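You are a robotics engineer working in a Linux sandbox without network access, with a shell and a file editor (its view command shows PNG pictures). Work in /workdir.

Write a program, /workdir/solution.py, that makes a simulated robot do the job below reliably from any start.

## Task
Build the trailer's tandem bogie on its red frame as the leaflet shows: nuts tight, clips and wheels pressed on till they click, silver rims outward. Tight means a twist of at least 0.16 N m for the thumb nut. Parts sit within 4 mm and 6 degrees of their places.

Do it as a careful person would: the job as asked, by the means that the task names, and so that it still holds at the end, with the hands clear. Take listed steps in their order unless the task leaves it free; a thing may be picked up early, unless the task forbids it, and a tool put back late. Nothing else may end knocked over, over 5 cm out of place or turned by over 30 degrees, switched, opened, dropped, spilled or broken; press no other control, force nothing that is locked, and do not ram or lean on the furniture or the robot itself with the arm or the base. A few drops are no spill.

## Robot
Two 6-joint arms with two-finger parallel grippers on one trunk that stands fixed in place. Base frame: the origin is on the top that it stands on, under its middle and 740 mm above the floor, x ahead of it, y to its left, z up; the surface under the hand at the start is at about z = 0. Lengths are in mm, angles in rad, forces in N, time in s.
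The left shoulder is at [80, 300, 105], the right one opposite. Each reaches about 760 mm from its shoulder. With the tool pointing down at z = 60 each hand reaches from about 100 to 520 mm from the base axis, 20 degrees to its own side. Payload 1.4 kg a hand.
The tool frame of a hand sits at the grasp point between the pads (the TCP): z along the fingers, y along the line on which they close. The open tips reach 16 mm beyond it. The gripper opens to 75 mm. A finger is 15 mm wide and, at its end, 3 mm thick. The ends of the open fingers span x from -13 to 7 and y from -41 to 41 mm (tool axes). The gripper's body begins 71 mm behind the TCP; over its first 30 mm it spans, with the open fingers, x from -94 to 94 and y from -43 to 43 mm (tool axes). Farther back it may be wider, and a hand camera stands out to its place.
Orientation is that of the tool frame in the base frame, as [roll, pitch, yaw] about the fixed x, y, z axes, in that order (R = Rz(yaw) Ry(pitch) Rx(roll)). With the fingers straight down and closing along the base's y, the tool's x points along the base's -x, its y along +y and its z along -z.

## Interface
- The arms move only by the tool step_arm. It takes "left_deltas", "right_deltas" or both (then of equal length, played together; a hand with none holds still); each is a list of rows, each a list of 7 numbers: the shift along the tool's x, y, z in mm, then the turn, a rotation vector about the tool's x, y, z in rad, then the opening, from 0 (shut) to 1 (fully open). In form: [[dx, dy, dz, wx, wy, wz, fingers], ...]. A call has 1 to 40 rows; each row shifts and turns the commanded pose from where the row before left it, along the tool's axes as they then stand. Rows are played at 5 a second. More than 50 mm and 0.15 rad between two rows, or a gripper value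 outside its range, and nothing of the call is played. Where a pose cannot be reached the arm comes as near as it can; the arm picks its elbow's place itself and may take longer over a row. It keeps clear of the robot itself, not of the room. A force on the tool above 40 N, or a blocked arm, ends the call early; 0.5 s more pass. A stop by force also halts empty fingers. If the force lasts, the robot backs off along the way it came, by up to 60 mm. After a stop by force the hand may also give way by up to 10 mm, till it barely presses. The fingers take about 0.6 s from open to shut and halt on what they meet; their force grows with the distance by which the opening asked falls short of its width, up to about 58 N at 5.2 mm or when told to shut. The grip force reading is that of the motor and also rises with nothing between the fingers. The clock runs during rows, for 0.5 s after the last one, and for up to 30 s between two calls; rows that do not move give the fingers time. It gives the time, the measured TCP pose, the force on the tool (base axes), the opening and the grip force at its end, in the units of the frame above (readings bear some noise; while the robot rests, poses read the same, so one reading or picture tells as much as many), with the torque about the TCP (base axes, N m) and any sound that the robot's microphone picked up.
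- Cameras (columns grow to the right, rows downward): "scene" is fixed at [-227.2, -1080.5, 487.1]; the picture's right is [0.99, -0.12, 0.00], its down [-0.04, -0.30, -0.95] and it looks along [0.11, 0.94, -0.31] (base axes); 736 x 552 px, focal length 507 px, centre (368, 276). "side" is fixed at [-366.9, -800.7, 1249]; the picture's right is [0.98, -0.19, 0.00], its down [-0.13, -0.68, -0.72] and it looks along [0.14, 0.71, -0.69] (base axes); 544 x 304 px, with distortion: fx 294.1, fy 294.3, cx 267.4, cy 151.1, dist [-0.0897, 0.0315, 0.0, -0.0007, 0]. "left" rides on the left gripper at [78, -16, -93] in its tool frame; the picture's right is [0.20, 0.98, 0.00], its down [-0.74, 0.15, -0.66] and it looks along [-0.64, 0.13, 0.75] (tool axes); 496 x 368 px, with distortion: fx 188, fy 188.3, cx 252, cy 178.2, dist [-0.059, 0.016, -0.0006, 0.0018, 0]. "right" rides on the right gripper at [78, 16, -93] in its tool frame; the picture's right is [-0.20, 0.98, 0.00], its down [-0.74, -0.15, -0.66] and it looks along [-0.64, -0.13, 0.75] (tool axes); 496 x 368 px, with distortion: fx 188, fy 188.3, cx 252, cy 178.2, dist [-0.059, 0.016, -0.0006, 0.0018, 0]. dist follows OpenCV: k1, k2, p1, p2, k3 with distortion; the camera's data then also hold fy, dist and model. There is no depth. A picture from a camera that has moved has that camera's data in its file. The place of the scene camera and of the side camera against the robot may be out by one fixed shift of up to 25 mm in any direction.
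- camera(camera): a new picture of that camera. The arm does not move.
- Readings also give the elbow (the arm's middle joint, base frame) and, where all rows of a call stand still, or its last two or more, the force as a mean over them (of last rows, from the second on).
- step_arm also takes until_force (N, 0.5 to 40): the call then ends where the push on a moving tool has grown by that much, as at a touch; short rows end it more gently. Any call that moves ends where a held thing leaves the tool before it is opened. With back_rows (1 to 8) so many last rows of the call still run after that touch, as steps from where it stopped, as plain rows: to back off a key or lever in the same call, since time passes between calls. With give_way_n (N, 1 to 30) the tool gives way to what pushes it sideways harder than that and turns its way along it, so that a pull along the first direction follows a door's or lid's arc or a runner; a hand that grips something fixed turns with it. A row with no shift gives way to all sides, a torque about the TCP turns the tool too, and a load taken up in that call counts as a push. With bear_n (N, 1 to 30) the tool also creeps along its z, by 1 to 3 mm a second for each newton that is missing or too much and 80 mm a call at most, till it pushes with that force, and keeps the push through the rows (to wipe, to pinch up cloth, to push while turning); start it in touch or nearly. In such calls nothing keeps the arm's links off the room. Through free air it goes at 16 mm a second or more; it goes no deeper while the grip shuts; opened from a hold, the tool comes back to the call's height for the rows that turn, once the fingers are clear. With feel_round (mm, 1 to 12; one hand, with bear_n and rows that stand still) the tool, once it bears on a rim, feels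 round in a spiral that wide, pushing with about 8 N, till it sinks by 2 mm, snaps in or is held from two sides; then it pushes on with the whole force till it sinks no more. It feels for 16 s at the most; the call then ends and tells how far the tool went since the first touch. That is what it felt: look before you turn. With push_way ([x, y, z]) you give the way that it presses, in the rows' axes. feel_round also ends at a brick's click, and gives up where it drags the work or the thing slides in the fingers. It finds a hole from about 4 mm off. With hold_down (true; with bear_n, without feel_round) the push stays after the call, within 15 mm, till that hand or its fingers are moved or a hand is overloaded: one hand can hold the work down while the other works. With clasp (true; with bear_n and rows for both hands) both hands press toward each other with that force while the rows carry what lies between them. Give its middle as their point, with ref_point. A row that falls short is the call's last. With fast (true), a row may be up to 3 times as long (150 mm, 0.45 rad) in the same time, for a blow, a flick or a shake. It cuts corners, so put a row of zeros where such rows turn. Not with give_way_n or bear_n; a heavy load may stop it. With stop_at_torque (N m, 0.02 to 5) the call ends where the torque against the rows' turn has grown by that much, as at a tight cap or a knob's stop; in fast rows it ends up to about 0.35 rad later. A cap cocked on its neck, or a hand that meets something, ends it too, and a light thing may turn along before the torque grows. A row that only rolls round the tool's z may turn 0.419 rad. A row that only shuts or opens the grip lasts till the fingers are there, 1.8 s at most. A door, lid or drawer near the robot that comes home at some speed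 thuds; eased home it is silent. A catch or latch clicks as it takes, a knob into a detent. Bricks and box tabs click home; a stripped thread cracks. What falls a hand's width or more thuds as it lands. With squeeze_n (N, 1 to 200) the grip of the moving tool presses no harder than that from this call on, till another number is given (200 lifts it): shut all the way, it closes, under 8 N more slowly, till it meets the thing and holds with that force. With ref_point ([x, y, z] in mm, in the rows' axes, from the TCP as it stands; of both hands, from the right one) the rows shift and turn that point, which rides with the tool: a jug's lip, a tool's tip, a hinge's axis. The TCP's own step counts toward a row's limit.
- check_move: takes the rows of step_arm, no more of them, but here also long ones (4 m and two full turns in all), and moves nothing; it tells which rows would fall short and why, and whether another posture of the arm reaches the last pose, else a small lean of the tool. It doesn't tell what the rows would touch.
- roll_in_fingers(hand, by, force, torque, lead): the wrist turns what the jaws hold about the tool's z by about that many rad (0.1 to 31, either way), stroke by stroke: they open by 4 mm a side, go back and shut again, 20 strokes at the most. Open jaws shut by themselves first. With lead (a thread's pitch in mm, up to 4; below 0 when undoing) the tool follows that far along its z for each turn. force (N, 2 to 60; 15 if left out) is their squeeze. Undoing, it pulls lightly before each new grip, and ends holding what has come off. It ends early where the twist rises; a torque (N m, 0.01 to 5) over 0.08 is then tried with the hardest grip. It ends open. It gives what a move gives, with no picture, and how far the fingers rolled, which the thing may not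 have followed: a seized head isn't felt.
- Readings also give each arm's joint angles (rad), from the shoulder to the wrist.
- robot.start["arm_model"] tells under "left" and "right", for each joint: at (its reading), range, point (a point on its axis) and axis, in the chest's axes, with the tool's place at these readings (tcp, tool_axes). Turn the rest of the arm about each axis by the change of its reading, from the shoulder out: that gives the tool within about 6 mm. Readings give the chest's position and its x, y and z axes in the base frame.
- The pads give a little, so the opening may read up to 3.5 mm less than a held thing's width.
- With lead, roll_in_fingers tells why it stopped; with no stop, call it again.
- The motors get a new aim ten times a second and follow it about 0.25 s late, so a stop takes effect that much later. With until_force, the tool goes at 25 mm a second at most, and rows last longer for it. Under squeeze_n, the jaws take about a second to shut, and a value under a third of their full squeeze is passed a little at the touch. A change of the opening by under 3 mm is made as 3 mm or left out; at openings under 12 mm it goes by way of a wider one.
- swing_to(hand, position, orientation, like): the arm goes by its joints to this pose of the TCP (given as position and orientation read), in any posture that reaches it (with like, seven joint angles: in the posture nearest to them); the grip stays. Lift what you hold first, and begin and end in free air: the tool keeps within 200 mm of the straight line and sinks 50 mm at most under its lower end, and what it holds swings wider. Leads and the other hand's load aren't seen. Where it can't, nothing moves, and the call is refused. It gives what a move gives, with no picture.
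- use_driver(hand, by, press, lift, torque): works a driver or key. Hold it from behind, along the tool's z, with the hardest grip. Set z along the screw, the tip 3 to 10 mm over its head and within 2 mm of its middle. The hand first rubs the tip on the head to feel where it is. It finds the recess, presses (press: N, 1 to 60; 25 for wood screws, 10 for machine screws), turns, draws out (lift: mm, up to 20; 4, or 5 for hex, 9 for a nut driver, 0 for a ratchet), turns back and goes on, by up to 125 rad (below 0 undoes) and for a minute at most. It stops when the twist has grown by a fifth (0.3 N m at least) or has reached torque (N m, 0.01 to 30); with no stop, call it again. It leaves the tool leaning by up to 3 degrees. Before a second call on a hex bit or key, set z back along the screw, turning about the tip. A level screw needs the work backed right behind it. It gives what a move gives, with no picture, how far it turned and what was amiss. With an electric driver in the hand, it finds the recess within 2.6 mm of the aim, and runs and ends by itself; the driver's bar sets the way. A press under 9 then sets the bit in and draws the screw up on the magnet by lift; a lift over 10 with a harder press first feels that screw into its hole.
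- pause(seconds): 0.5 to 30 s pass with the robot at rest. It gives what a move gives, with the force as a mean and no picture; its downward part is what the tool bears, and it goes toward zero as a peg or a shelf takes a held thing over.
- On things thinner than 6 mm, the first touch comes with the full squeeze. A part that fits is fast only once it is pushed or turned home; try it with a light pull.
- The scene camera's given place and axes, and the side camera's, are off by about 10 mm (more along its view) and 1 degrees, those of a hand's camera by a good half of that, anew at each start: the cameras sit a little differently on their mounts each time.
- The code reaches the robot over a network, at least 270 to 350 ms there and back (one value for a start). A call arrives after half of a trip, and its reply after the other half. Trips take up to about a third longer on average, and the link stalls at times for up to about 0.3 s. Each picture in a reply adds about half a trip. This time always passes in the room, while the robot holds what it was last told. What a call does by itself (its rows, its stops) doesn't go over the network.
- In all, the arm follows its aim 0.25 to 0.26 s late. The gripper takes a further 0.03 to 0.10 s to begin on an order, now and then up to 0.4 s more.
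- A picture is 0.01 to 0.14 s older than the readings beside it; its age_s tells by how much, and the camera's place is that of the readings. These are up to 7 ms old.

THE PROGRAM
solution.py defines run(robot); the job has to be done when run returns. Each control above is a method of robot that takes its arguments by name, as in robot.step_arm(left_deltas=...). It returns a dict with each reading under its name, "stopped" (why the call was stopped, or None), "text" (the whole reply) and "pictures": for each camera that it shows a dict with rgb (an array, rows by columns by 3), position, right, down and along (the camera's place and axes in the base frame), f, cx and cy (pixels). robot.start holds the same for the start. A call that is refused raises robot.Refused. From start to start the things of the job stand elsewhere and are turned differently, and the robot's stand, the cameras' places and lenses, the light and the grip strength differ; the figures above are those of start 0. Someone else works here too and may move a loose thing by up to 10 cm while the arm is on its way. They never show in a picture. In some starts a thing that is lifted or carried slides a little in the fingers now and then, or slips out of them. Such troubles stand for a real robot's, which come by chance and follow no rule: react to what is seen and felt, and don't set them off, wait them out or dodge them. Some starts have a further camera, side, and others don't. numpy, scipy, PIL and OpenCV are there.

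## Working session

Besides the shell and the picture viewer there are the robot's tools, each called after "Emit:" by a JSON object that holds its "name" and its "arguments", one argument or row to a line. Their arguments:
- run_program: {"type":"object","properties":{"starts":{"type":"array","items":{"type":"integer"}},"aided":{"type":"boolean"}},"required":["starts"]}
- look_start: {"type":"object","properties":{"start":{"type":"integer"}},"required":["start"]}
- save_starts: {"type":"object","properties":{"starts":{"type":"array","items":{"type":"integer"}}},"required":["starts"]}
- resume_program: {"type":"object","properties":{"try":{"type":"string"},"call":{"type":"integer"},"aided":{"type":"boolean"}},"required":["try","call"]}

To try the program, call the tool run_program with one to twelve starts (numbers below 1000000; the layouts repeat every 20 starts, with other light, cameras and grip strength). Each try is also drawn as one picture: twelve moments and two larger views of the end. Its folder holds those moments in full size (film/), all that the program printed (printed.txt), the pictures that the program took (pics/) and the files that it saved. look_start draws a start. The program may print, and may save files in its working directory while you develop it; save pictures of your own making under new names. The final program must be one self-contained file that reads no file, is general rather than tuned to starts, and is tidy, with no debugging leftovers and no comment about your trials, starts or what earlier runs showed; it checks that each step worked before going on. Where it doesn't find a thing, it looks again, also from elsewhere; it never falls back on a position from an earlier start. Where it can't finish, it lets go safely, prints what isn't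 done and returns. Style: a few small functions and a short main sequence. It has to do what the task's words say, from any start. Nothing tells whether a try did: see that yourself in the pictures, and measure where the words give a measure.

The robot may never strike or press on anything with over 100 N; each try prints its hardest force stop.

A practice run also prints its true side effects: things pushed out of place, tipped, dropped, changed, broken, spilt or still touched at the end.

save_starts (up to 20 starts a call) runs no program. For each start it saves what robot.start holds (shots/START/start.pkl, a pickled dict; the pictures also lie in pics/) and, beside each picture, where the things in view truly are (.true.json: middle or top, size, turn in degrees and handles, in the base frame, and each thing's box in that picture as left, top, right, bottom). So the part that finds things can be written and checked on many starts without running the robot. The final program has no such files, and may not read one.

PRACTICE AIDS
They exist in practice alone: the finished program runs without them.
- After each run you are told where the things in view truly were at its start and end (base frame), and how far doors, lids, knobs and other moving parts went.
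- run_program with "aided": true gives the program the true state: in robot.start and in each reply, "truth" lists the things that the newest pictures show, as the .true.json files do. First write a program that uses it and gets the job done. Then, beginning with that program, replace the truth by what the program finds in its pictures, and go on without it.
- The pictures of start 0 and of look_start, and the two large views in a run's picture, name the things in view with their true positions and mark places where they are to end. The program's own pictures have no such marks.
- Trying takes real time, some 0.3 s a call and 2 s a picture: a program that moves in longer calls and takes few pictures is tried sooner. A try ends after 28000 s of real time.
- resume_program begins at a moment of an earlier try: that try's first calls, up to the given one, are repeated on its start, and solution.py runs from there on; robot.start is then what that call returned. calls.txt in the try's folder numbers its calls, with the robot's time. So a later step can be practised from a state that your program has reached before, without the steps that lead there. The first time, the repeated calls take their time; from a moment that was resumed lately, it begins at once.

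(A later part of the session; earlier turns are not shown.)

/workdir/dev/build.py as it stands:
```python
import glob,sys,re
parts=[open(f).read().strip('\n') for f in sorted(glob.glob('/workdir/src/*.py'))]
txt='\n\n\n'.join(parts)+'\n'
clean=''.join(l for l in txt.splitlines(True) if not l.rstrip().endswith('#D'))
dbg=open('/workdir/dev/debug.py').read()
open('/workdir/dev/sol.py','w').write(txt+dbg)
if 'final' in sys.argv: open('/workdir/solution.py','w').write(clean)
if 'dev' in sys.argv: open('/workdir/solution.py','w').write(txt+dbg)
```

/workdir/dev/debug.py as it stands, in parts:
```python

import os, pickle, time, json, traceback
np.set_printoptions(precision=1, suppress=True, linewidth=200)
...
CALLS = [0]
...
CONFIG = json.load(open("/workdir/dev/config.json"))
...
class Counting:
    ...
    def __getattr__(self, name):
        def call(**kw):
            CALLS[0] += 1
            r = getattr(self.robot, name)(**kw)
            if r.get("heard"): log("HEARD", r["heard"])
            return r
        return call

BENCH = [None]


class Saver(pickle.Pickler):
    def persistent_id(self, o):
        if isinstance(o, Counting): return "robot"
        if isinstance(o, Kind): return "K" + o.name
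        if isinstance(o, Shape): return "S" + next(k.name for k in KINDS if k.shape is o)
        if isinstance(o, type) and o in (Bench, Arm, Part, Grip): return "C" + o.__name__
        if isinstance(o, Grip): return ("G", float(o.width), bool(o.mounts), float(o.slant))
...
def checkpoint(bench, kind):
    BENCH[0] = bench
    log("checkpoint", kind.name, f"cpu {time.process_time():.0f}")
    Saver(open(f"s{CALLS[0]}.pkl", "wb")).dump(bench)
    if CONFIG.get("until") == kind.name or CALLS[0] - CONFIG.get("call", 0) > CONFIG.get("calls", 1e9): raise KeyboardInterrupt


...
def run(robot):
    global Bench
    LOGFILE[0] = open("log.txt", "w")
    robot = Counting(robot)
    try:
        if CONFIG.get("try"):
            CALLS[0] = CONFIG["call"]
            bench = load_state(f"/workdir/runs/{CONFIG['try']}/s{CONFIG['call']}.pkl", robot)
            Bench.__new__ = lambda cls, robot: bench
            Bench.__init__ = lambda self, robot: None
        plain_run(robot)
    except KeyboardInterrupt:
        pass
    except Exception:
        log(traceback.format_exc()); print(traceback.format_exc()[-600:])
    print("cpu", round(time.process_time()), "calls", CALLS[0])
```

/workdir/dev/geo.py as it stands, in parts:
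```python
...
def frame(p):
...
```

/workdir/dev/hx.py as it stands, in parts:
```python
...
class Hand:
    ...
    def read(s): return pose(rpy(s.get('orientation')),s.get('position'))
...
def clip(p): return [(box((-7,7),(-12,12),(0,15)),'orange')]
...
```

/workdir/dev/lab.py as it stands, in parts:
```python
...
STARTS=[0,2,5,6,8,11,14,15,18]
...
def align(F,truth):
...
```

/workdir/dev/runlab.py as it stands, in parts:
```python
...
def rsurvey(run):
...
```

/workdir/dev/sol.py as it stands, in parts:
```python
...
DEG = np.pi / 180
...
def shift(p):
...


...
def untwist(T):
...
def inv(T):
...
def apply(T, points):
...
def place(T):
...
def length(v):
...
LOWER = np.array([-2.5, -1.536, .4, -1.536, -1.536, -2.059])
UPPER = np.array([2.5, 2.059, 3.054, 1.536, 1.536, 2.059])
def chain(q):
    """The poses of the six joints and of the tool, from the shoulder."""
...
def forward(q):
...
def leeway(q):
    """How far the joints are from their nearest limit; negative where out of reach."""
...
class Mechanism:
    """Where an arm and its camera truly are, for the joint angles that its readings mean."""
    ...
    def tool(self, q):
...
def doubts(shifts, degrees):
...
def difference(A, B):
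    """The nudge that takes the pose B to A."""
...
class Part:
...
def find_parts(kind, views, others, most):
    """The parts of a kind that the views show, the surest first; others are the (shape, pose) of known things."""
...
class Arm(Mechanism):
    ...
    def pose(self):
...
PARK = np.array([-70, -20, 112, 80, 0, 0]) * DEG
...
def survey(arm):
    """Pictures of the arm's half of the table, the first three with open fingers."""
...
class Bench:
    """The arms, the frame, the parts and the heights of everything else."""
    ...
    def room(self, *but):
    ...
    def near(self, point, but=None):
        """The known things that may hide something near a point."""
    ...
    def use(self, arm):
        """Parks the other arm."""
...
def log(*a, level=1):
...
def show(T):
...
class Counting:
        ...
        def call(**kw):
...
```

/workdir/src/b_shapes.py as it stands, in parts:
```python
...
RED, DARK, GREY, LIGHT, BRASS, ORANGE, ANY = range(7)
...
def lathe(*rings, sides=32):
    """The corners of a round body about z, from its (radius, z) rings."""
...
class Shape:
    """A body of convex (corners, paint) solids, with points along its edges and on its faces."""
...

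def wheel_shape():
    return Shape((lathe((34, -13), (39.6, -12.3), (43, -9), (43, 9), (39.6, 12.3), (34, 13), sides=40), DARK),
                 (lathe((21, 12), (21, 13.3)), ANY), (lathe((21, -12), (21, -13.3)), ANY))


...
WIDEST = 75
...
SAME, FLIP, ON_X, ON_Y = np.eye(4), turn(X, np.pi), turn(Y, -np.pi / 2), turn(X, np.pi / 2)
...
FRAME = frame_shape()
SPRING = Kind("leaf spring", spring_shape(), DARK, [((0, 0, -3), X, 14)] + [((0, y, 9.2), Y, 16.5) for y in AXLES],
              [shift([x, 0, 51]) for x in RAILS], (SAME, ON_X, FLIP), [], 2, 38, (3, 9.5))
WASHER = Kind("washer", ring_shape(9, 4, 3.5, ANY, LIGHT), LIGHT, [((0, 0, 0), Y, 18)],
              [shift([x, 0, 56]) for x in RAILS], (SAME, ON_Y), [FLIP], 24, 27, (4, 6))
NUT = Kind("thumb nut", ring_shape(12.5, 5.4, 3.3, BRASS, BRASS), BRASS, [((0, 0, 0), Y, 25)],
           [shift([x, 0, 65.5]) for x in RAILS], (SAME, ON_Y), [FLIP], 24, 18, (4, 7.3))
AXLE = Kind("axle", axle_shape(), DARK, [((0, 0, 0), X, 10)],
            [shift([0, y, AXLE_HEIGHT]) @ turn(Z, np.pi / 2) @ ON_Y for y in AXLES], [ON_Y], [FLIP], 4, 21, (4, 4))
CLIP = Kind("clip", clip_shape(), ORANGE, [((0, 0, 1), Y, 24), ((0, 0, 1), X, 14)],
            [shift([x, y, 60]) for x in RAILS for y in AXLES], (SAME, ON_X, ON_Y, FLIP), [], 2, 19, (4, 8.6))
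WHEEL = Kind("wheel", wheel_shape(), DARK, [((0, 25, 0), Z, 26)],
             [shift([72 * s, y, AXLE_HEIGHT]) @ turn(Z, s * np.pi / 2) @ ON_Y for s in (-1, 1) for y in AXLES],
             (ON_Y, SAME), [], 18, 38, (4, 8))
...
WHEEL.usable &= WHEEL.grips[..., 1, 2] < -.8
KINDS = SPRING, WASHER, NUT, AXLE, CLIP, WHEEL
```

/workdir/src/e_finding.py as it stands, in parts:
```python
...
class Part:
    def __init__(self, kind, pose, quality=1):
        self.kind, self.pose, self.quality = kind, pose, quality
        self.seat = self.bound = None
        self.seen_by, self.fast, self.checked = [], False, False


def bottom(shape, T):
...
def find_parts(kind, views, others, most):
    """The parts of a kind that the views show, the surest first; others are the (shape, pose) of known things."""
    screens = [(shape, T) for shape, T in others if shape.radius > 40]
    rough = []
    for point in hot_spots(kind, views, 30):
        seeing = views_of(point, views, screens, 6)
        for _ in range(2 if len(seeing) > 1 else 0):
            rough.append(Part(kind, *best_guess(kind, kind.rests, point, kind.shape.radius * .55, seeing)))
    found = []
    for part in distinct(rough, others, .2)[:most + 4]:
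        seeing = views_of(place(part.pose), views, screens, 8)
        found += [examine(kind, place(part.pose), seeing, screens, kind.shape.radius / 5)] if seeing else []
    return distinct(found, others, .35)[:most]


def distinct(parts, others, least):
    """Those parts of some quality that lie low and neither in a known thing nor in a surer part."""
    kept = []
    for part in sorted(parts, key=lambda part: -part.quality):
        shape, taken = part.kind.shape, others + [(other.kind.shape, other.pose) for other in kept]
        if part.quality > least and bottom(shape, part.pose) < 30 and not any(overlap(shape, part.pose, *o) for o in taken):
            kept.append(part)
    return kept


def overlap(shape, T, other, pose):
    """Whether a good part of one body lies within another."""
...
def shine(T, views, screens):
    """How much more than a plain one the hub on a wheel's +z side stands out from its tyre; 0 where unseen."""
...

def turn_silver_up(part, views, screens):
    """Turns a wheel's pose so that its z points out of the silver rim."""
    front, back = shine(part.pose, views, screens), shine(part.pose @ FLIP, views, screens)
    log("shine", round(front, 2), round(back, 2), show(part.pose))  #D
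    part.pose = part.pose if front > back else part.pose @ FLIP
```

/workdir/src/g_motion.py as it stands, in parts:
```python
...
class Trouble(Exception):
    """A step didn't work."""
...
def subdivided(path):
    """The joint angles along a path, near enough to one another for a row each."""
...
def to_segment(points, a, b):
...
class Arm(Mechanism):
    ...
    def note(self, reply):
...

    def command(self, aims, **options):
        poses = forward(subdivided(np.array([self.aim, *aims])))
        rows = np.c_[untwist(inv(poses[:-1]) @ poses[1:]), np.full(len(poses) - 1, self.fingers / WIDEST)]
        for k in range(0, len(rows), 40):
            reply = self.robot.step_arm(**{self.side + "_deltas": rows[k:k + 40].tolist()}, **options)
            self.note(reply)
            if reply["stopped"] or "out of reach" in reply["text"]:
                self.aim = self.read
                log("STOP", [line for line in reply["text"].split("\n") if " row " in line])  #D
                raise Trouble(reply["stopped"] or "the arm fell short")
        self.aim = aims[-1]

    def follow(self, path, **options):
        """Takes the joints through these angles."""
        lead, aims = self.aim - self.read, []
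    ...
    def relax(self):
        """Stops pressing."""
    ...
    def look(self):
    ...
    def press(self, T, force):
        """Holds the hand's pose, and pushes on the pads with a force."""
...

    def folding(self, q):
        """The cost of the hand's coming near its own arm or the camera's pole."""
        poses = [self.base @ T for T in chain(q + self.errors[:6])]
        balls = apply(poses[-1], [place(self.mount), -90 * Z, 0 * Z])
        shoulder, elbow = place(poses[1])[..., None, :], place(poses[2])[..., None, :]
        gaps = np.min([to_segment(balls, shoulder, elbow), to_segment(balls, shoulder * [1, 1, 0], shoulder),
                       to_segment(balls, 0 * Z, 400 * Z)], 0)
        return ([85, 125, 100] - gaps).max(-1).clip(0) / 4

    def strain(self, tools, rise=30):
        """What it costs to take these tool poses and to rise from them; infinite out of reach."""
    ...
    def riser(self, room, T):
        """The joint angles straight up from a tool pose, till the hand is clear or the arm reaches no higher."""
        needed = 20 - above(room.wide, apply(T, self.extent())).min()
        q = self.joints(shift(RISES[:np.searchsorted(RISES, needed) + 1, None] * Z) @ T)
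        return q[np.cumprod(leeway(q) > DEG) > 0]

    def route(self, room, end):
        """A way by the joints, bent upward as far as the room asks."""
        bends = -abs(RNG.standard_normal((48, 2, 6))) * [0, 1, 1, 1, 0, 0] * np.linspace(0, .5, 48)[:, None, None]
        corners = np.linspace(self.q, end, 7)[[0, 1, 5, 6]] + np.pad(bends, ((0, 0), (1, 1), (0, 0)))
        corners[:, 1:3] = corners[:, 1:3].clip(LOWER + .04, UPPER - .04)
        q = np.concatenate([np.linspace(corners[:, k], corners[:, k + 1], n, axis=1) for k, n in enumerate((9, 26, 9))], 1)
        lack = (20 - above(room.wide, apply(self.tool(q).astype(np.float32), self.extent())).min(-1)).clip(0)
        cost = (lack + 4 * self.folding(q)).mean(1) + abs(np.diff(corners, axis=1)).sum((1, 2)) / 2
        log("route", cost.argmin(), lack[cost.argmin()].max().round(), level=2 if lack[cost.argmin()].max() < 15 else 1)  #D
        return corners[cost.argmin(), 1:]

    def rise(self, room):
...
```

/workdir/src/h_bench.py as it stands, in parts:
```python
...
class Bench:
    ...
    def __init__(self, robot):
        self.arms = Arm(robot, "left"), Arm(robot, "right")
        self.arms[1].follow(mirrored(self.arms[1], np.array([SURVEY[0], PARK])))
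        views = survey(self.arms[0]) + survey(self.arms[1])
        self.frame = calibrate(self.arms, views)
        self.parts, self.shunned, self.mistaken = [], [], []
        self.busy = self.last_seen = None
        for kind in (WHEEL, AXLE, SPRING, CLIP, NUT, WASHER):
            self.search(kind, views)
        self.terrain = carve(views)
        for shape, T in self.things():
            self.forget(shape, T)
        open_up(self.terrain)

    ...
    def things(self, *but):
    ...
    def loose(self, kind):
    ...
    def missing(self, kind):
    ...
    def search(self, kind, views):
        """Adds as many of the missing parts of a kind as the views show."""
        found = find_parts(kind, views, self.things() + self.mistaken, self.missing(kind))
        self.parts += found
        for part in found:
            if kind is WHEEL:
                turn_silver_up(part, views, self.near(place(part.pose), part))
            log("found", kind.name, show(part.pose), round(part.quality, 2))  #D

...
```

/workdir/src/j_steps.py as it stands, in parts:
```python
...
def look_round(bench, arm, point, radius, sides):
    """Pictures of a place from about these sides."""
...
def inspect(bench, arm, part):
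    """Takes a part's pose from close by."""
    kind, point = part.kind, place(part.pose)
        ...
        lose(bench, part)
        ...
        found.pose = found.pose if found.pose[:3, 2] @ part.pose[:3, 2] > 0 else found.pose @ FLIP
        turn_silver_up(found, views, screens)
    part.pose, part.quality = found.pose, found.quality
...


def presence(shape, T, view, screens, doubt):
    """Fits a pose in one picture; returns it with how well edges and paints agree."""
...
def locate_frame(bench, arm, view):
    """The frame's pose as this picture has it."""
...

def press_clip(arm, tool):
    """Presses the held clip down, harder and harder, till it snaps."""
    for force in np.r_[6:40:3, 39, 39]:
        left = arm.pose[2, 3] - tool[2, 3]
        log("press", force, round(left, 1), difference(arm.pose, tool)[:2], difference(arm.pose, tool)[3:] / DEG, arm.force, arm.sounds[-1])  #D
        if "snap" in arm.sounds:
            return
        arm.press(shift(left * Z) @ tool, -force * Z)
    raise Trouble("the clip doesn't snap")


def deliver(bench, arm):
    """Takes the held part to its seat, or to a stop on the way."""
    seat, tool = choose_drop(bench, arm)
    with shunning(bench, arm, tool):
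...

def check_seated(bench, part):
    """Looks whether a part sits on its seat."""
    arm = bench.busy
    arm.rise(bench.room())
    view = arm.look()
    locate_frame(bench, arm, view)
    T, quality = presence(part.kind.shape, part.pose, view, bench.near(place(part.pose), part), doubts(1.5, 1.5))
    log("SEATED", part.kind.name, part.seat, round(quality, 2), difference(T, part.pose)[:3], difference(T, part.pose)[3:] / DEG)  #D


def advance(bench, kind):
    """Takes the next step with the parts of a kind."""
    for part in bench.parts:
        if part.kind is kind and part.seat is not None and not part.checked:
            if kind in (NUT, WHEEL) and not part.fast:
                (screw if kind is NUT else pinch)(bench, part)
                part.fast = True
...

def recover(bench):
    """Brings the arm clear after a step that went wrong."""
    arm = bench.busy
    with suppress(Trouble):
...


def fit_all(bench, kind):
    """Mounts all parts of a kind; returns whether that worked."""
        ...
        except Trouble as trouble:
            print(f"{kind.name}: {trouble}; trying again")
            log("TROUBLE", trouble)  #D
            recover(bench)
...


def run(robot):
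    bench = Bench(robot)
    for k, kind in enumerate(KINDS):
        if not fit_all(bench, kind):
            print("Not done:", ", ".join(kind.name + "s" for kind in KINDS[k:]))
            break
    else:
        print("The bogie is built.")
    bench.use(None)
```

View /workdir/dev/v.png

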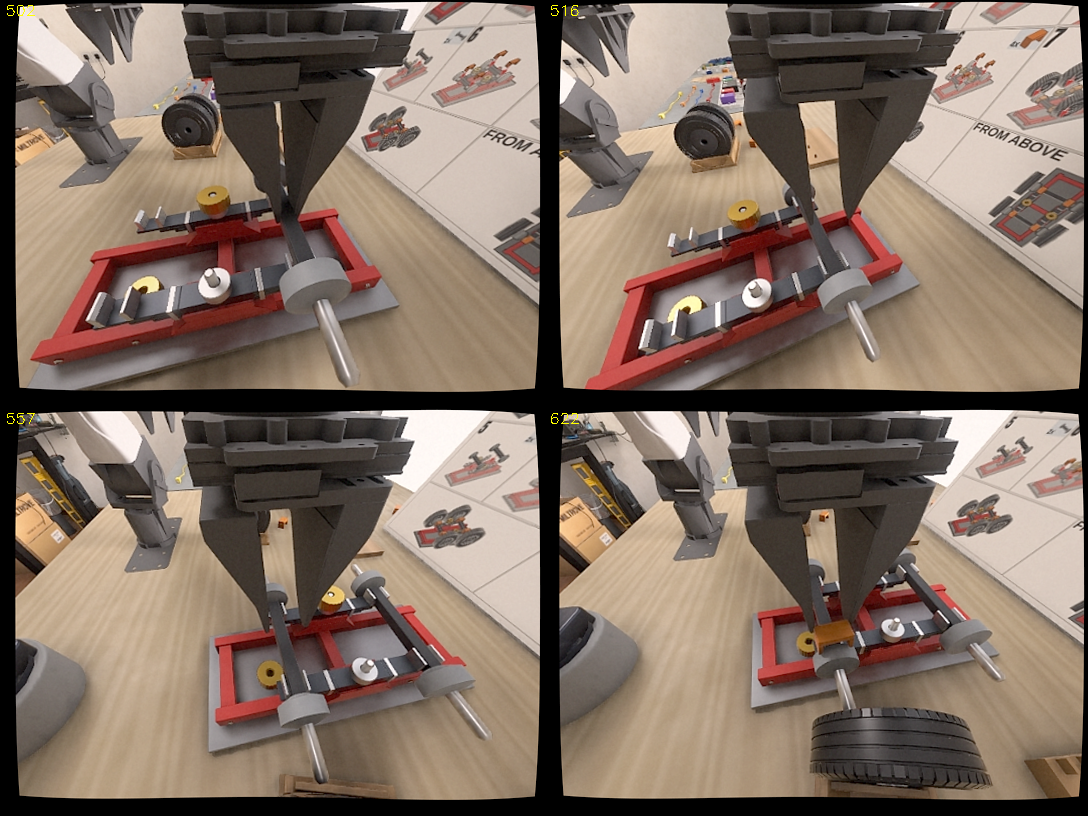

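```bash
cd /workdir
python - <<'E'
import json,glob,numpy as np,pickle
for s in range(20):
    W={}
    for f in glob.glob(f'/workdir/shots/{s}/pics/*.true.json')+glob.glob(f'/workdir/shots/{s}/*.true.json'):
        d=json.load(open(f)); d=d['things'] if isinstance(d,dict) and 'things' in d else d
        for t in d:
            if 'trailer wheel' in t['name'] or 'frame'==t['name'][-5:]: W[tuple(np.round(t['centre']).astype(int).tolist())]=(t['name'][:1],t['yaw'])
    print(s,sorted([(v[0],k,round(v[1])) for k,v in W.items()],key=lambda x:(x[0],x[1][1])))
r=pickle.load(open('/workdir/shots/0/start.pkl','rb')); print([j['range'] for j in r['arm_model']['left']['joints']]); print(r['text'][:100])
E
```

```text
0 [('b', (296, -6, 35), -89), ('t', (244, -173, 50), -105), ('t', (259, -117, 50), -105), ('t', (237, 267, 50), -96), ('t', (243, 324, 50), -96)]
1 [('b', (370, -70, 35), -90), ('t', (279, -366, 50), -113), ('t', (301, -313, 50), -113), ('t', (319, 147, 50), -77), ('t', (307, 204, 50), -77)]
2 [('b', (191, -101, 35), 16), ('t', (214, -345, 50), -115), ('t', (238, -292, 50), -115), ('t', (198, 90, 50), -64), ('t', (173, 142, 50), -64)]
3 [('b', (362, -78, 35), -87), ('t', (240, -344, 50), -79), ('t', (230, -287, 50), -79), ('t', (361, 125, 50), -95), ('t', (366, 183, 50), -95)]
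4 [('b', (309, -134, 35), 117), ('t', (349, -335, 50), -91), ('t', (350, -277, 50), -91), ('t', (239, 156, 50), -91), ('t', (239, 214, 50), -91)]
5 [('b', (401, 66, 35), -82), ('t', (249, -195, 50), -121), ('t', (278, -145, 50), -121), ('t', (313, 231, 50), -95), ('t', (318, 289, 50), -95)]
6 [('b', (241, -81, 35), 119), ('t', (263, -345, 50), -91), ('t', (264, -287, 50), -91), ('t', (305, 155, 50), -64), ('t', (280, 207, 50), -64)]
7 [('b', (277, -17, 35), -93), ('t', (149, -192, 50), -104), ('t', (163, -136, 50), -104), ('t', (270, 192, 50), -82), ('t', (262, 249, 50), -82)]
8 [('b', (453, -30, 35), -4), ('t', (248, -299, 50), -57), ('t', (217, -251, 50), -57), ('t', (321, 168, 50), -91), ('t', (321, 226, 50), -91)]
9 [('b', (254, -120, 35), 80), ('t', (297, -350, 50), -87), ('t', (294, -292, 50), -87), ('t', (268, 139, 50), -107), ('t', (284, 194, 50), -107)]
10 [('b', (370, -70, 35), -90), ('t', (300, -309, 50), -65), ('t', (276, -256, 50), -65), ('t', (240, 88, 50), -73), ('t', (223, 143, 50), -73)]
11 [('b', (462, 13, 35), -176), ('t', (198, -213, 50), -102), ('t', (209, -157, 50), -102), ('t', (236, 158, 50), -90), ('t', (235, 216, 50), -90)]
12 [('b', (370, -70, 35), -90), ('t', (236, -323, 50), -59), ('t', (206, -274, 50), -59), ('t', (201, 135, 50), -105), ('t', (216, 191, 50), -105)]
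13 [('b', (304, -75, 35), 94), ('t', (279, -330, 50), -73), ('t', (262, -275, 50), -73), ('t', (280, 213, 50), -86), ('t', (276, 271, 50), -86)]
14 [('b', (198, -22, 35), 178), ('t', (361, -206, 50), -74), ('t', (345, -151, 50), -74), ('t', (230, 260, 50), -117), ('t', (256, 312, 50), -117)]
15 [('b', (346, -66, 35), 93), ('t', (294, -426, 50), -71), ('t', (276, -371, 50), -71), ('t', (233, 60, 50), -67), ('t', (211, 114, 50), -67)]
16 [('b', (370, -20, 35), -90), ('t', (265, -234, 50), -96), ('t', (271, -176, 50), -96), ('t', (375, 196, 50), -84), ('t', (370, 254, 50), -84)]
17 [('b', (387, -25, 35), 96), ('t', (231, -238, 50), -101), ('t', (242, -181, 50), -101), ('t', (309, 176, 50), -83), ('t', (302, 234, 50), -83)]
18 [('b', (273, -113, 35), 106), ('t', (265, -384, 50), -90), ('t', (265, -326, 50), -90), ('t', (265, 86, 50), -90), ('t', (265, 144, 50), -90)]
19 [('b', (370, -77, 35), -89), ('t', (336, -344, 50), -107), ('t', (353, -289, 50), -107), ('t', (188, 135, 50), -122), ('t', (219, 184, 50), -122)]Traceback (most recent call last):
  File "<stdin>", line 9, in <module>
KeyError: 'joints'
```

```bash
cd /workdir && python - <<'E'
def sub(f,a,b,n=1):
    s=open(f).read(); assert s.count(a)>=1,(f,a); open(f,'w').write(s.replace(a,b) if n==0 else s.replace(a,b,n))
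sub('src/b_shapes.py','''def wheel_shape():
    return Shape((lathe((34, -13), (39.6, -12.3), (43, -9), (43, 9), (39.6, 12.3), (34, 13), sides=40), DARK),
                 (lathe((21, 12), (21, 13.3)), ANY), (lathe((21, -12), (21, -13.3)), ANY))
''','''def wheel_shape(*offsets):
    solids = [(lathe((34, -13), (39.6, -12.3), (43, -9), (43, 9), (39.6, 12.3), (34, 13), sides=40), DARK),
              (lathe((21, 12), (21, 13.3)), ANY), (lathe((21, -12), (21, -13.3)), ANY)]
    return Shape(*[(corners + z * Z, paint) for z in offsets for corners, paint in solids])
''')
sub('src/b_shapes.py','wheel_shape(), DARK','wheel_shape(0), DARK')
sub('src/b_shapes.py','''KINDS = SPRING, WASHER, NUT, AXLE, CLIP, WHEEL''','''KINDS = SPRING, WASHER, NUT, AXLE, CLIP, WHEEL
CRADLED = -28.7, 28.7
PAIR = copy(WHEEL)
PAIR.shape, PAIR.rests = wheel_shape(*CRADLED), WHEEL.rests[:1]''')
sub('src/h_bench.py','''        for kind in (WHEEL, AXLE, SPRING, CLIP, NUT, WASHER):
            self.search(kind, views)
''','''        for pair in find_parts(PAIR, views, self.things(), 2):
            self.parts += [Part(WHEEL, pair.pose @ shift(z * Z)) for z in CRADLED]
            log("pair", show(pair.pose), round(pair.quality, 2))  #D
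        for kind in (WHEEL, AXLE, SPRING, CLIP, NUT, WASHER):
            self.search(kind, views)
''')
sub('src/h_bench.py','''        found = find_parts(kind, views, self.things() + self.mistaken, self.missing(kind))
        self.parts += found
        for part in found:
            if kind is WHEEL:
''','''        if self.missing(kind):
            self.parts += find_parts(kind, views, self.things() + self.mistaken, self.missing(kind))
        for part in self.loose(kind):
            if kind is WHEEL:
''')
E
python dev/build.py && cat > dev/t.py <<'E'
from runlab import *
for s in ['029_start0']+STARTS:
    A,V,F,truth=rsurvey(s) if isinstance(s,str) else survey(s); M=align(F,truth)
    tr=[x for x in truth if x['name']=='trailer wheel']; C=apply(M,[x['centre'] for x in tr]); t=time.time()
    P=find_parts(PAIR,V,[(FRAME,F)],3)
    print(s,round(time.time()-t,1),[(round(p.quality,2),[round(length(C-place(p.pose@shift(z*Z))).min(),1) for z in CRADLED]) for p in P])
E
cd dev && OMP_NUM_THREADS=1 python t.py 2>&1 | sed 's/np.float64//g'
```

```text
029_start0 2.9 [((0.61), [(2.4), (2.8)]), ((0.58), [(5.2), (4.6)])]
0 3.0 [((0.6), [(1.4), (3.2)]), ((0.58), [(5.1), (3.7)])]
2 2.7 [((0.56), [(3.8), (3.6)]), ((0.56), [(4.4), (4.3)])]
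5 2.9 [((0.67), [(2.0), (1.7)]), ((0.54), [(2.9), (3.3)]), ((0.36), [(291.3), (234.2)])]
6 2.8 [((0.63), [(5.5), (5.4)]), ((0.6), [(2.7), (3.2)]), ((0.36), [(295.6), (348.1)])]
8 3.2 [((0.6), [(3.0), (3.2)]), ((0.58), [(2.7), (2.5)])]
11 3.0 [((0.53), [(1.2), (2.3)]), ((0.52), [(4.3), (4.8)])]
14 2.6 [((0.57), [(5.0), (5.1)]), ((0.56), [(3.8), (5.0)])]
15 2.4 [((0.54), [(6.9), (7.8)]), ((0.53), [(4.8), (3.7)]), ((0.35), [(199.3), (242.5)])]
18 2.4 [((0.57), [(5.7), (6.2)]), ((0.51), [(3.2), (3.2)]), ((0.35), [(237.9), (214.0)])]
```

```bash
cd /workdir && cat > dev/ed.py <<'E'
def sub(f,a,b):
    f='/workdir/src/'+f if '/' not in f else f
    s=open(f).read(); assert s.count(a)==1,(f,s.count(a),a); open(f,'w').write(s.replace(a,b))
def func(f,name,new):
    """Replaces a top-level function or a method by new text."""
    import re
    f='/workdir/src/'+f; L=open(f).read().split('\n')
    i=[k for k,l in enumerate(L) if re.match(r'\s*def '+name+r'\(',l)]; assert len(i)==1,(name,i); i=i[0]
    ind=len(L[i])-len(L[i].lstrip()); j=i+1
    while j<len(L) and (not L[j].strip() or len(L[j])-len(L[j].lstrip())>ind): j+=1
    while not L[j-1].strip(): j-=1
    L[i:j]=new.strip('\n').split('\n'); open(f,'w').write('\n'.join(L))
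E
cd dev && python - <<'E'
from ed import *
func('e_finding.py','turn_silver_up','''
def turn_silver_up(part, views, screens):
    """Turns a wheel's pose so that its z points out of the silver rim, by these views and, less so, by earlier ones."""
    front, back = shine(part.pose, views, screens), shine(part.pose @ FLIP, views, screens)
    log("shine", round(front, 2), round(back, 2), round(part.silver, 2), show(part.pose))  #D
    evidence = part.silver / 2 + front - back
    part.pose, part.silver = part.pose if evidence >= 0 else part.pose @ FLIP, abs(evidence)
''')
sub('e_finding.py','self.seen_by, self.fast, self.checked = [], False, False','self.seen_by, self.silver, self.fast, self.checked = [], 0, False, False')
sub('e_finding.py','''if part.quality > least and bottom(shape, part.pose) < 30 and not any(overlap(shape, part.pose, *o) for o in taken):''','''if part.quality > least and not any(overlap(shape, part.pose, *other) for other in taken):''')
sub('e_finding.py','''"""Those parts of some quality that lie low and neither in a known thing nor in a surer part."""''','''"""Those parts of some quality that lie neither in a known thing nor in a surer part."""''')
sub('e_finding.py','''    return distinct(found, others, .35)[:most]''','''    return distinct([part for part in found if bottom(kind.shape, part.pose) < 30], others, .35)[:most]''')
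func('g_motion.py','command','''
    def command(self, aims, **options):
        """Takes the motors' aim through these joint angles."""
        aims = np.clip(aims, LOWER + .015, UPPER - .015)
        poses = forward(subdivided(np.array([self.aim, *aims])))
        rows = np.c_[untwist(inv(poses[:-1]) @ poses[1:]), np.full(len(poses) - 1, self.fingers / WIDEST)]
        for k in range(0, len(rows), 40):
            reply = self.robot.step_arm(**{self.side + "_deltas": rows[k:k + 40].tolist()}, **options)
            self.note(reply)
            if reply["stopped"] or "out of reach" in reply["text"] or "now the measured" in reply["text"]:
                self.aim = self.read
                raise Trouble(reply["stopped"] or "the arm fell short")
        self.aim = aims[-1]
''')
func('g_motion.py','folding','''
    def folding(self, q):
        """The cost of the hand's coming near its own arm, the parked one or the camera's pole."""
        poses = [self.base @ T for T in chain(q + self.errors[:6])]
        balls = apply(poses[-1], [place(self.mount), -90 * Z, 0 * Z])
        shoulder, elbow = place(poses[1])[..., None, :], place(poses[2])[..., None, :]
        gaps = np.min([to_segment(balls, shoulder, elbow), to_segment(balls, shoulder * [1, 1, 0], shoulder),
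                       to_segment(balls, 0 * Z, 400 * Z), to_segment(balls, *PARKED * [1, self.sign, 1]) - 25], 0)
        return ([85, 125, 100] - gaps).max(-1).clip(0) / 4
''')
sub('g_motion.py','RISES =','PARKED = np.array([[60, -300, 0], [40, -230, 360]])\nRISES =')
sub('g_motion.py','np.cumprod(leeway(q) > DEG)','np.cumprod(leeway(q) > 2 * DEG)')
sub('g_motion.py','clip(LOWER + .04, UPPER - .04)','clip(LOWER + .06, UPPER - .06)')
sub('b_shapes.py','18, (4, 7.3))','18, (4, 6))')
sub('j_steps.py','''    if kind is WHEEL:
        found.pose = found.pose if found.pose[:3, 2] @ part.pose[:3, 2] > 0 else found.pose @ FLIP
        turn_silver_up(found, views, screens)
    part.pose, part.quality = found.pose, found.quality
    part.seen_by.append(arm)
''','''    part.pose = found.pose @ FLIP if kind is WHEEL and found.pose[:3, 2] @ part.pose[:3, 2] < 0 else found.pose
    if kind is WHEEL:
        turn_silver_up(part, views, screens)
    part.seen_by.append(arm)
''')
func('j_steps.py','press_clip','''
def press_clip(arm, tool):
    """Presses the held clip down, harder and harder, till it snaps."""
    for force in (8, 14, 19, 23, 27, 30, 33, 36, 39, 41, 41):
        left = arm.pose[2, 3] - tool[2, 3]
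        log("press", force, round(left, 1), difference(arm.pose, tool)[:2], difference(arm.pose, tool)[3:] / DEG, arm.force, level=2)  #D
        if "snap" in arm.sounds or left < -4 - force / 4:
            break
        arm.press(shift(left * Z) @ tool, -force * Z)
    log("pressed", force, round(left, 1), difference(arm.pose, tool)[:2], arm.force)  #D
    arm.relax()
    if "snap" not in arm.sounds:
        raise Trouble("the clip doesn't snap")
''')
func('j_steps.py','check_seated','''
def check_seated(bench, part):
    """Looks whether a part sits on its seat, in doubt from two more sides; if not, it counts as loose again."""
    arm, point = bench.busy, place(part.pose)
    arm.rise(bench.room())
    for side in (None, .7 * bench.frame[:3, 0], -.7 * bench.frame[:3, 0]):
        view = arm.look() if side is None else look_round(bench, arm, point, part.kind.shape.radius, [side])[0]
        locate_frame(bench, arm, view)
        T, quality = presence(part.kind.shape, part.pose, view, bench.near(point, part), doubts(1.5, 1.5))
        log("SEATED", part.kind.name, part.seat, round(quality, 2), difference(T, part.pose)[:3], difference(T, part.pose)[3:] / DEG)  #D
        if quality > .36 and length(difference(T, part.pose) / doubts((5, 5, 3.5), 6)) < 1:
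            return
    if not part.fast:
        part.seat = None
        raise Trouble(f"the {part.kind.name} isn't on its seat")
''')
func('j_steps.py','run','''
def run(robot):
    bench = Bench(robot)
    for k, kind in enumerate(KINDS):
        if not fit_all(bench, kind):
            print("Not done:", ", ".join(kind.name + "s" for kind in KINDS[k:]))
            break
    else:
        print("The bogie is built.")
    for _ in range(3):
        with suppress(Trouble):
            bench.use(None)
''')
sub('j_steps.py','''            print(f"{kind.name}: {trouble}; trying again")
''','')
sub('j_steps.py','''            recover(bench)
    return False''','''            recover(bench)
            troubled()  #D
    return False''')
sub('/workdir/dev/debug.py','''            if r.get("heard"): log("HEARD", r["heard"])
''','''            ex = [l for l in r["text"].split("\\n") if l.strip() and not l.startswith(("left_", "right_", "t:", "chest")) and "joints allow" not in l]
            if ex and name != "camera" or r.get("heard"): log("TEXT", " | ".join(ex)[:220])
            CLOCK[0] = r.get("t", CLOCK[0])
''')
sub('/workdir/dev/debug.py','''BENCH = [None]
''','''BENCH = [None]
CLOCK = [0]
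TROUBLES = [0]


def troubled():
    TROUBLES[0] += 1
    if TROUBLES[0] > CONFIG.get("troubles", 1e9): raise KeyboardInterrupt
''')
sub('/workdir/dev/debug.py','''f"cpu {time.process_time():.0f}")''','''f"cpu {time.process_time():.0f} t {CLOCK[0]:.0f} at {time.strftime('%H:%M')} rss {resource.getrusage(0).ru_maxrss // 1024}")''')
sub('/workdir/dev/debug.py','import os, pickle,','import resource, os, pickle,')
sub('/workdir/dev/debug.py','''    print("cpu", round(time.process_time()), "calls", CALLS[0])''','''    print("cpu", round(time.process_time()), "calls", CALLS[0], "troubles", TROUBLES[0])''')
E
python build.py dev; python - <<'E'
from lab import *
a=Mechanism('right'); print([place(a.base@T).round() for T in chain(PARK)])
E
echo '{"troubles":9,"calls":1700}' > config.json
```

```text
[array([  60., -300.,  105.]), array([  67., -319.,  105.]), array([  36., -234.,  353.]), array([ 120., -466.,  404.]), array([ 124., -476.,  331.]), array([ 124., -476.,  331.]), array([ 117., -456.,  160.])]
```

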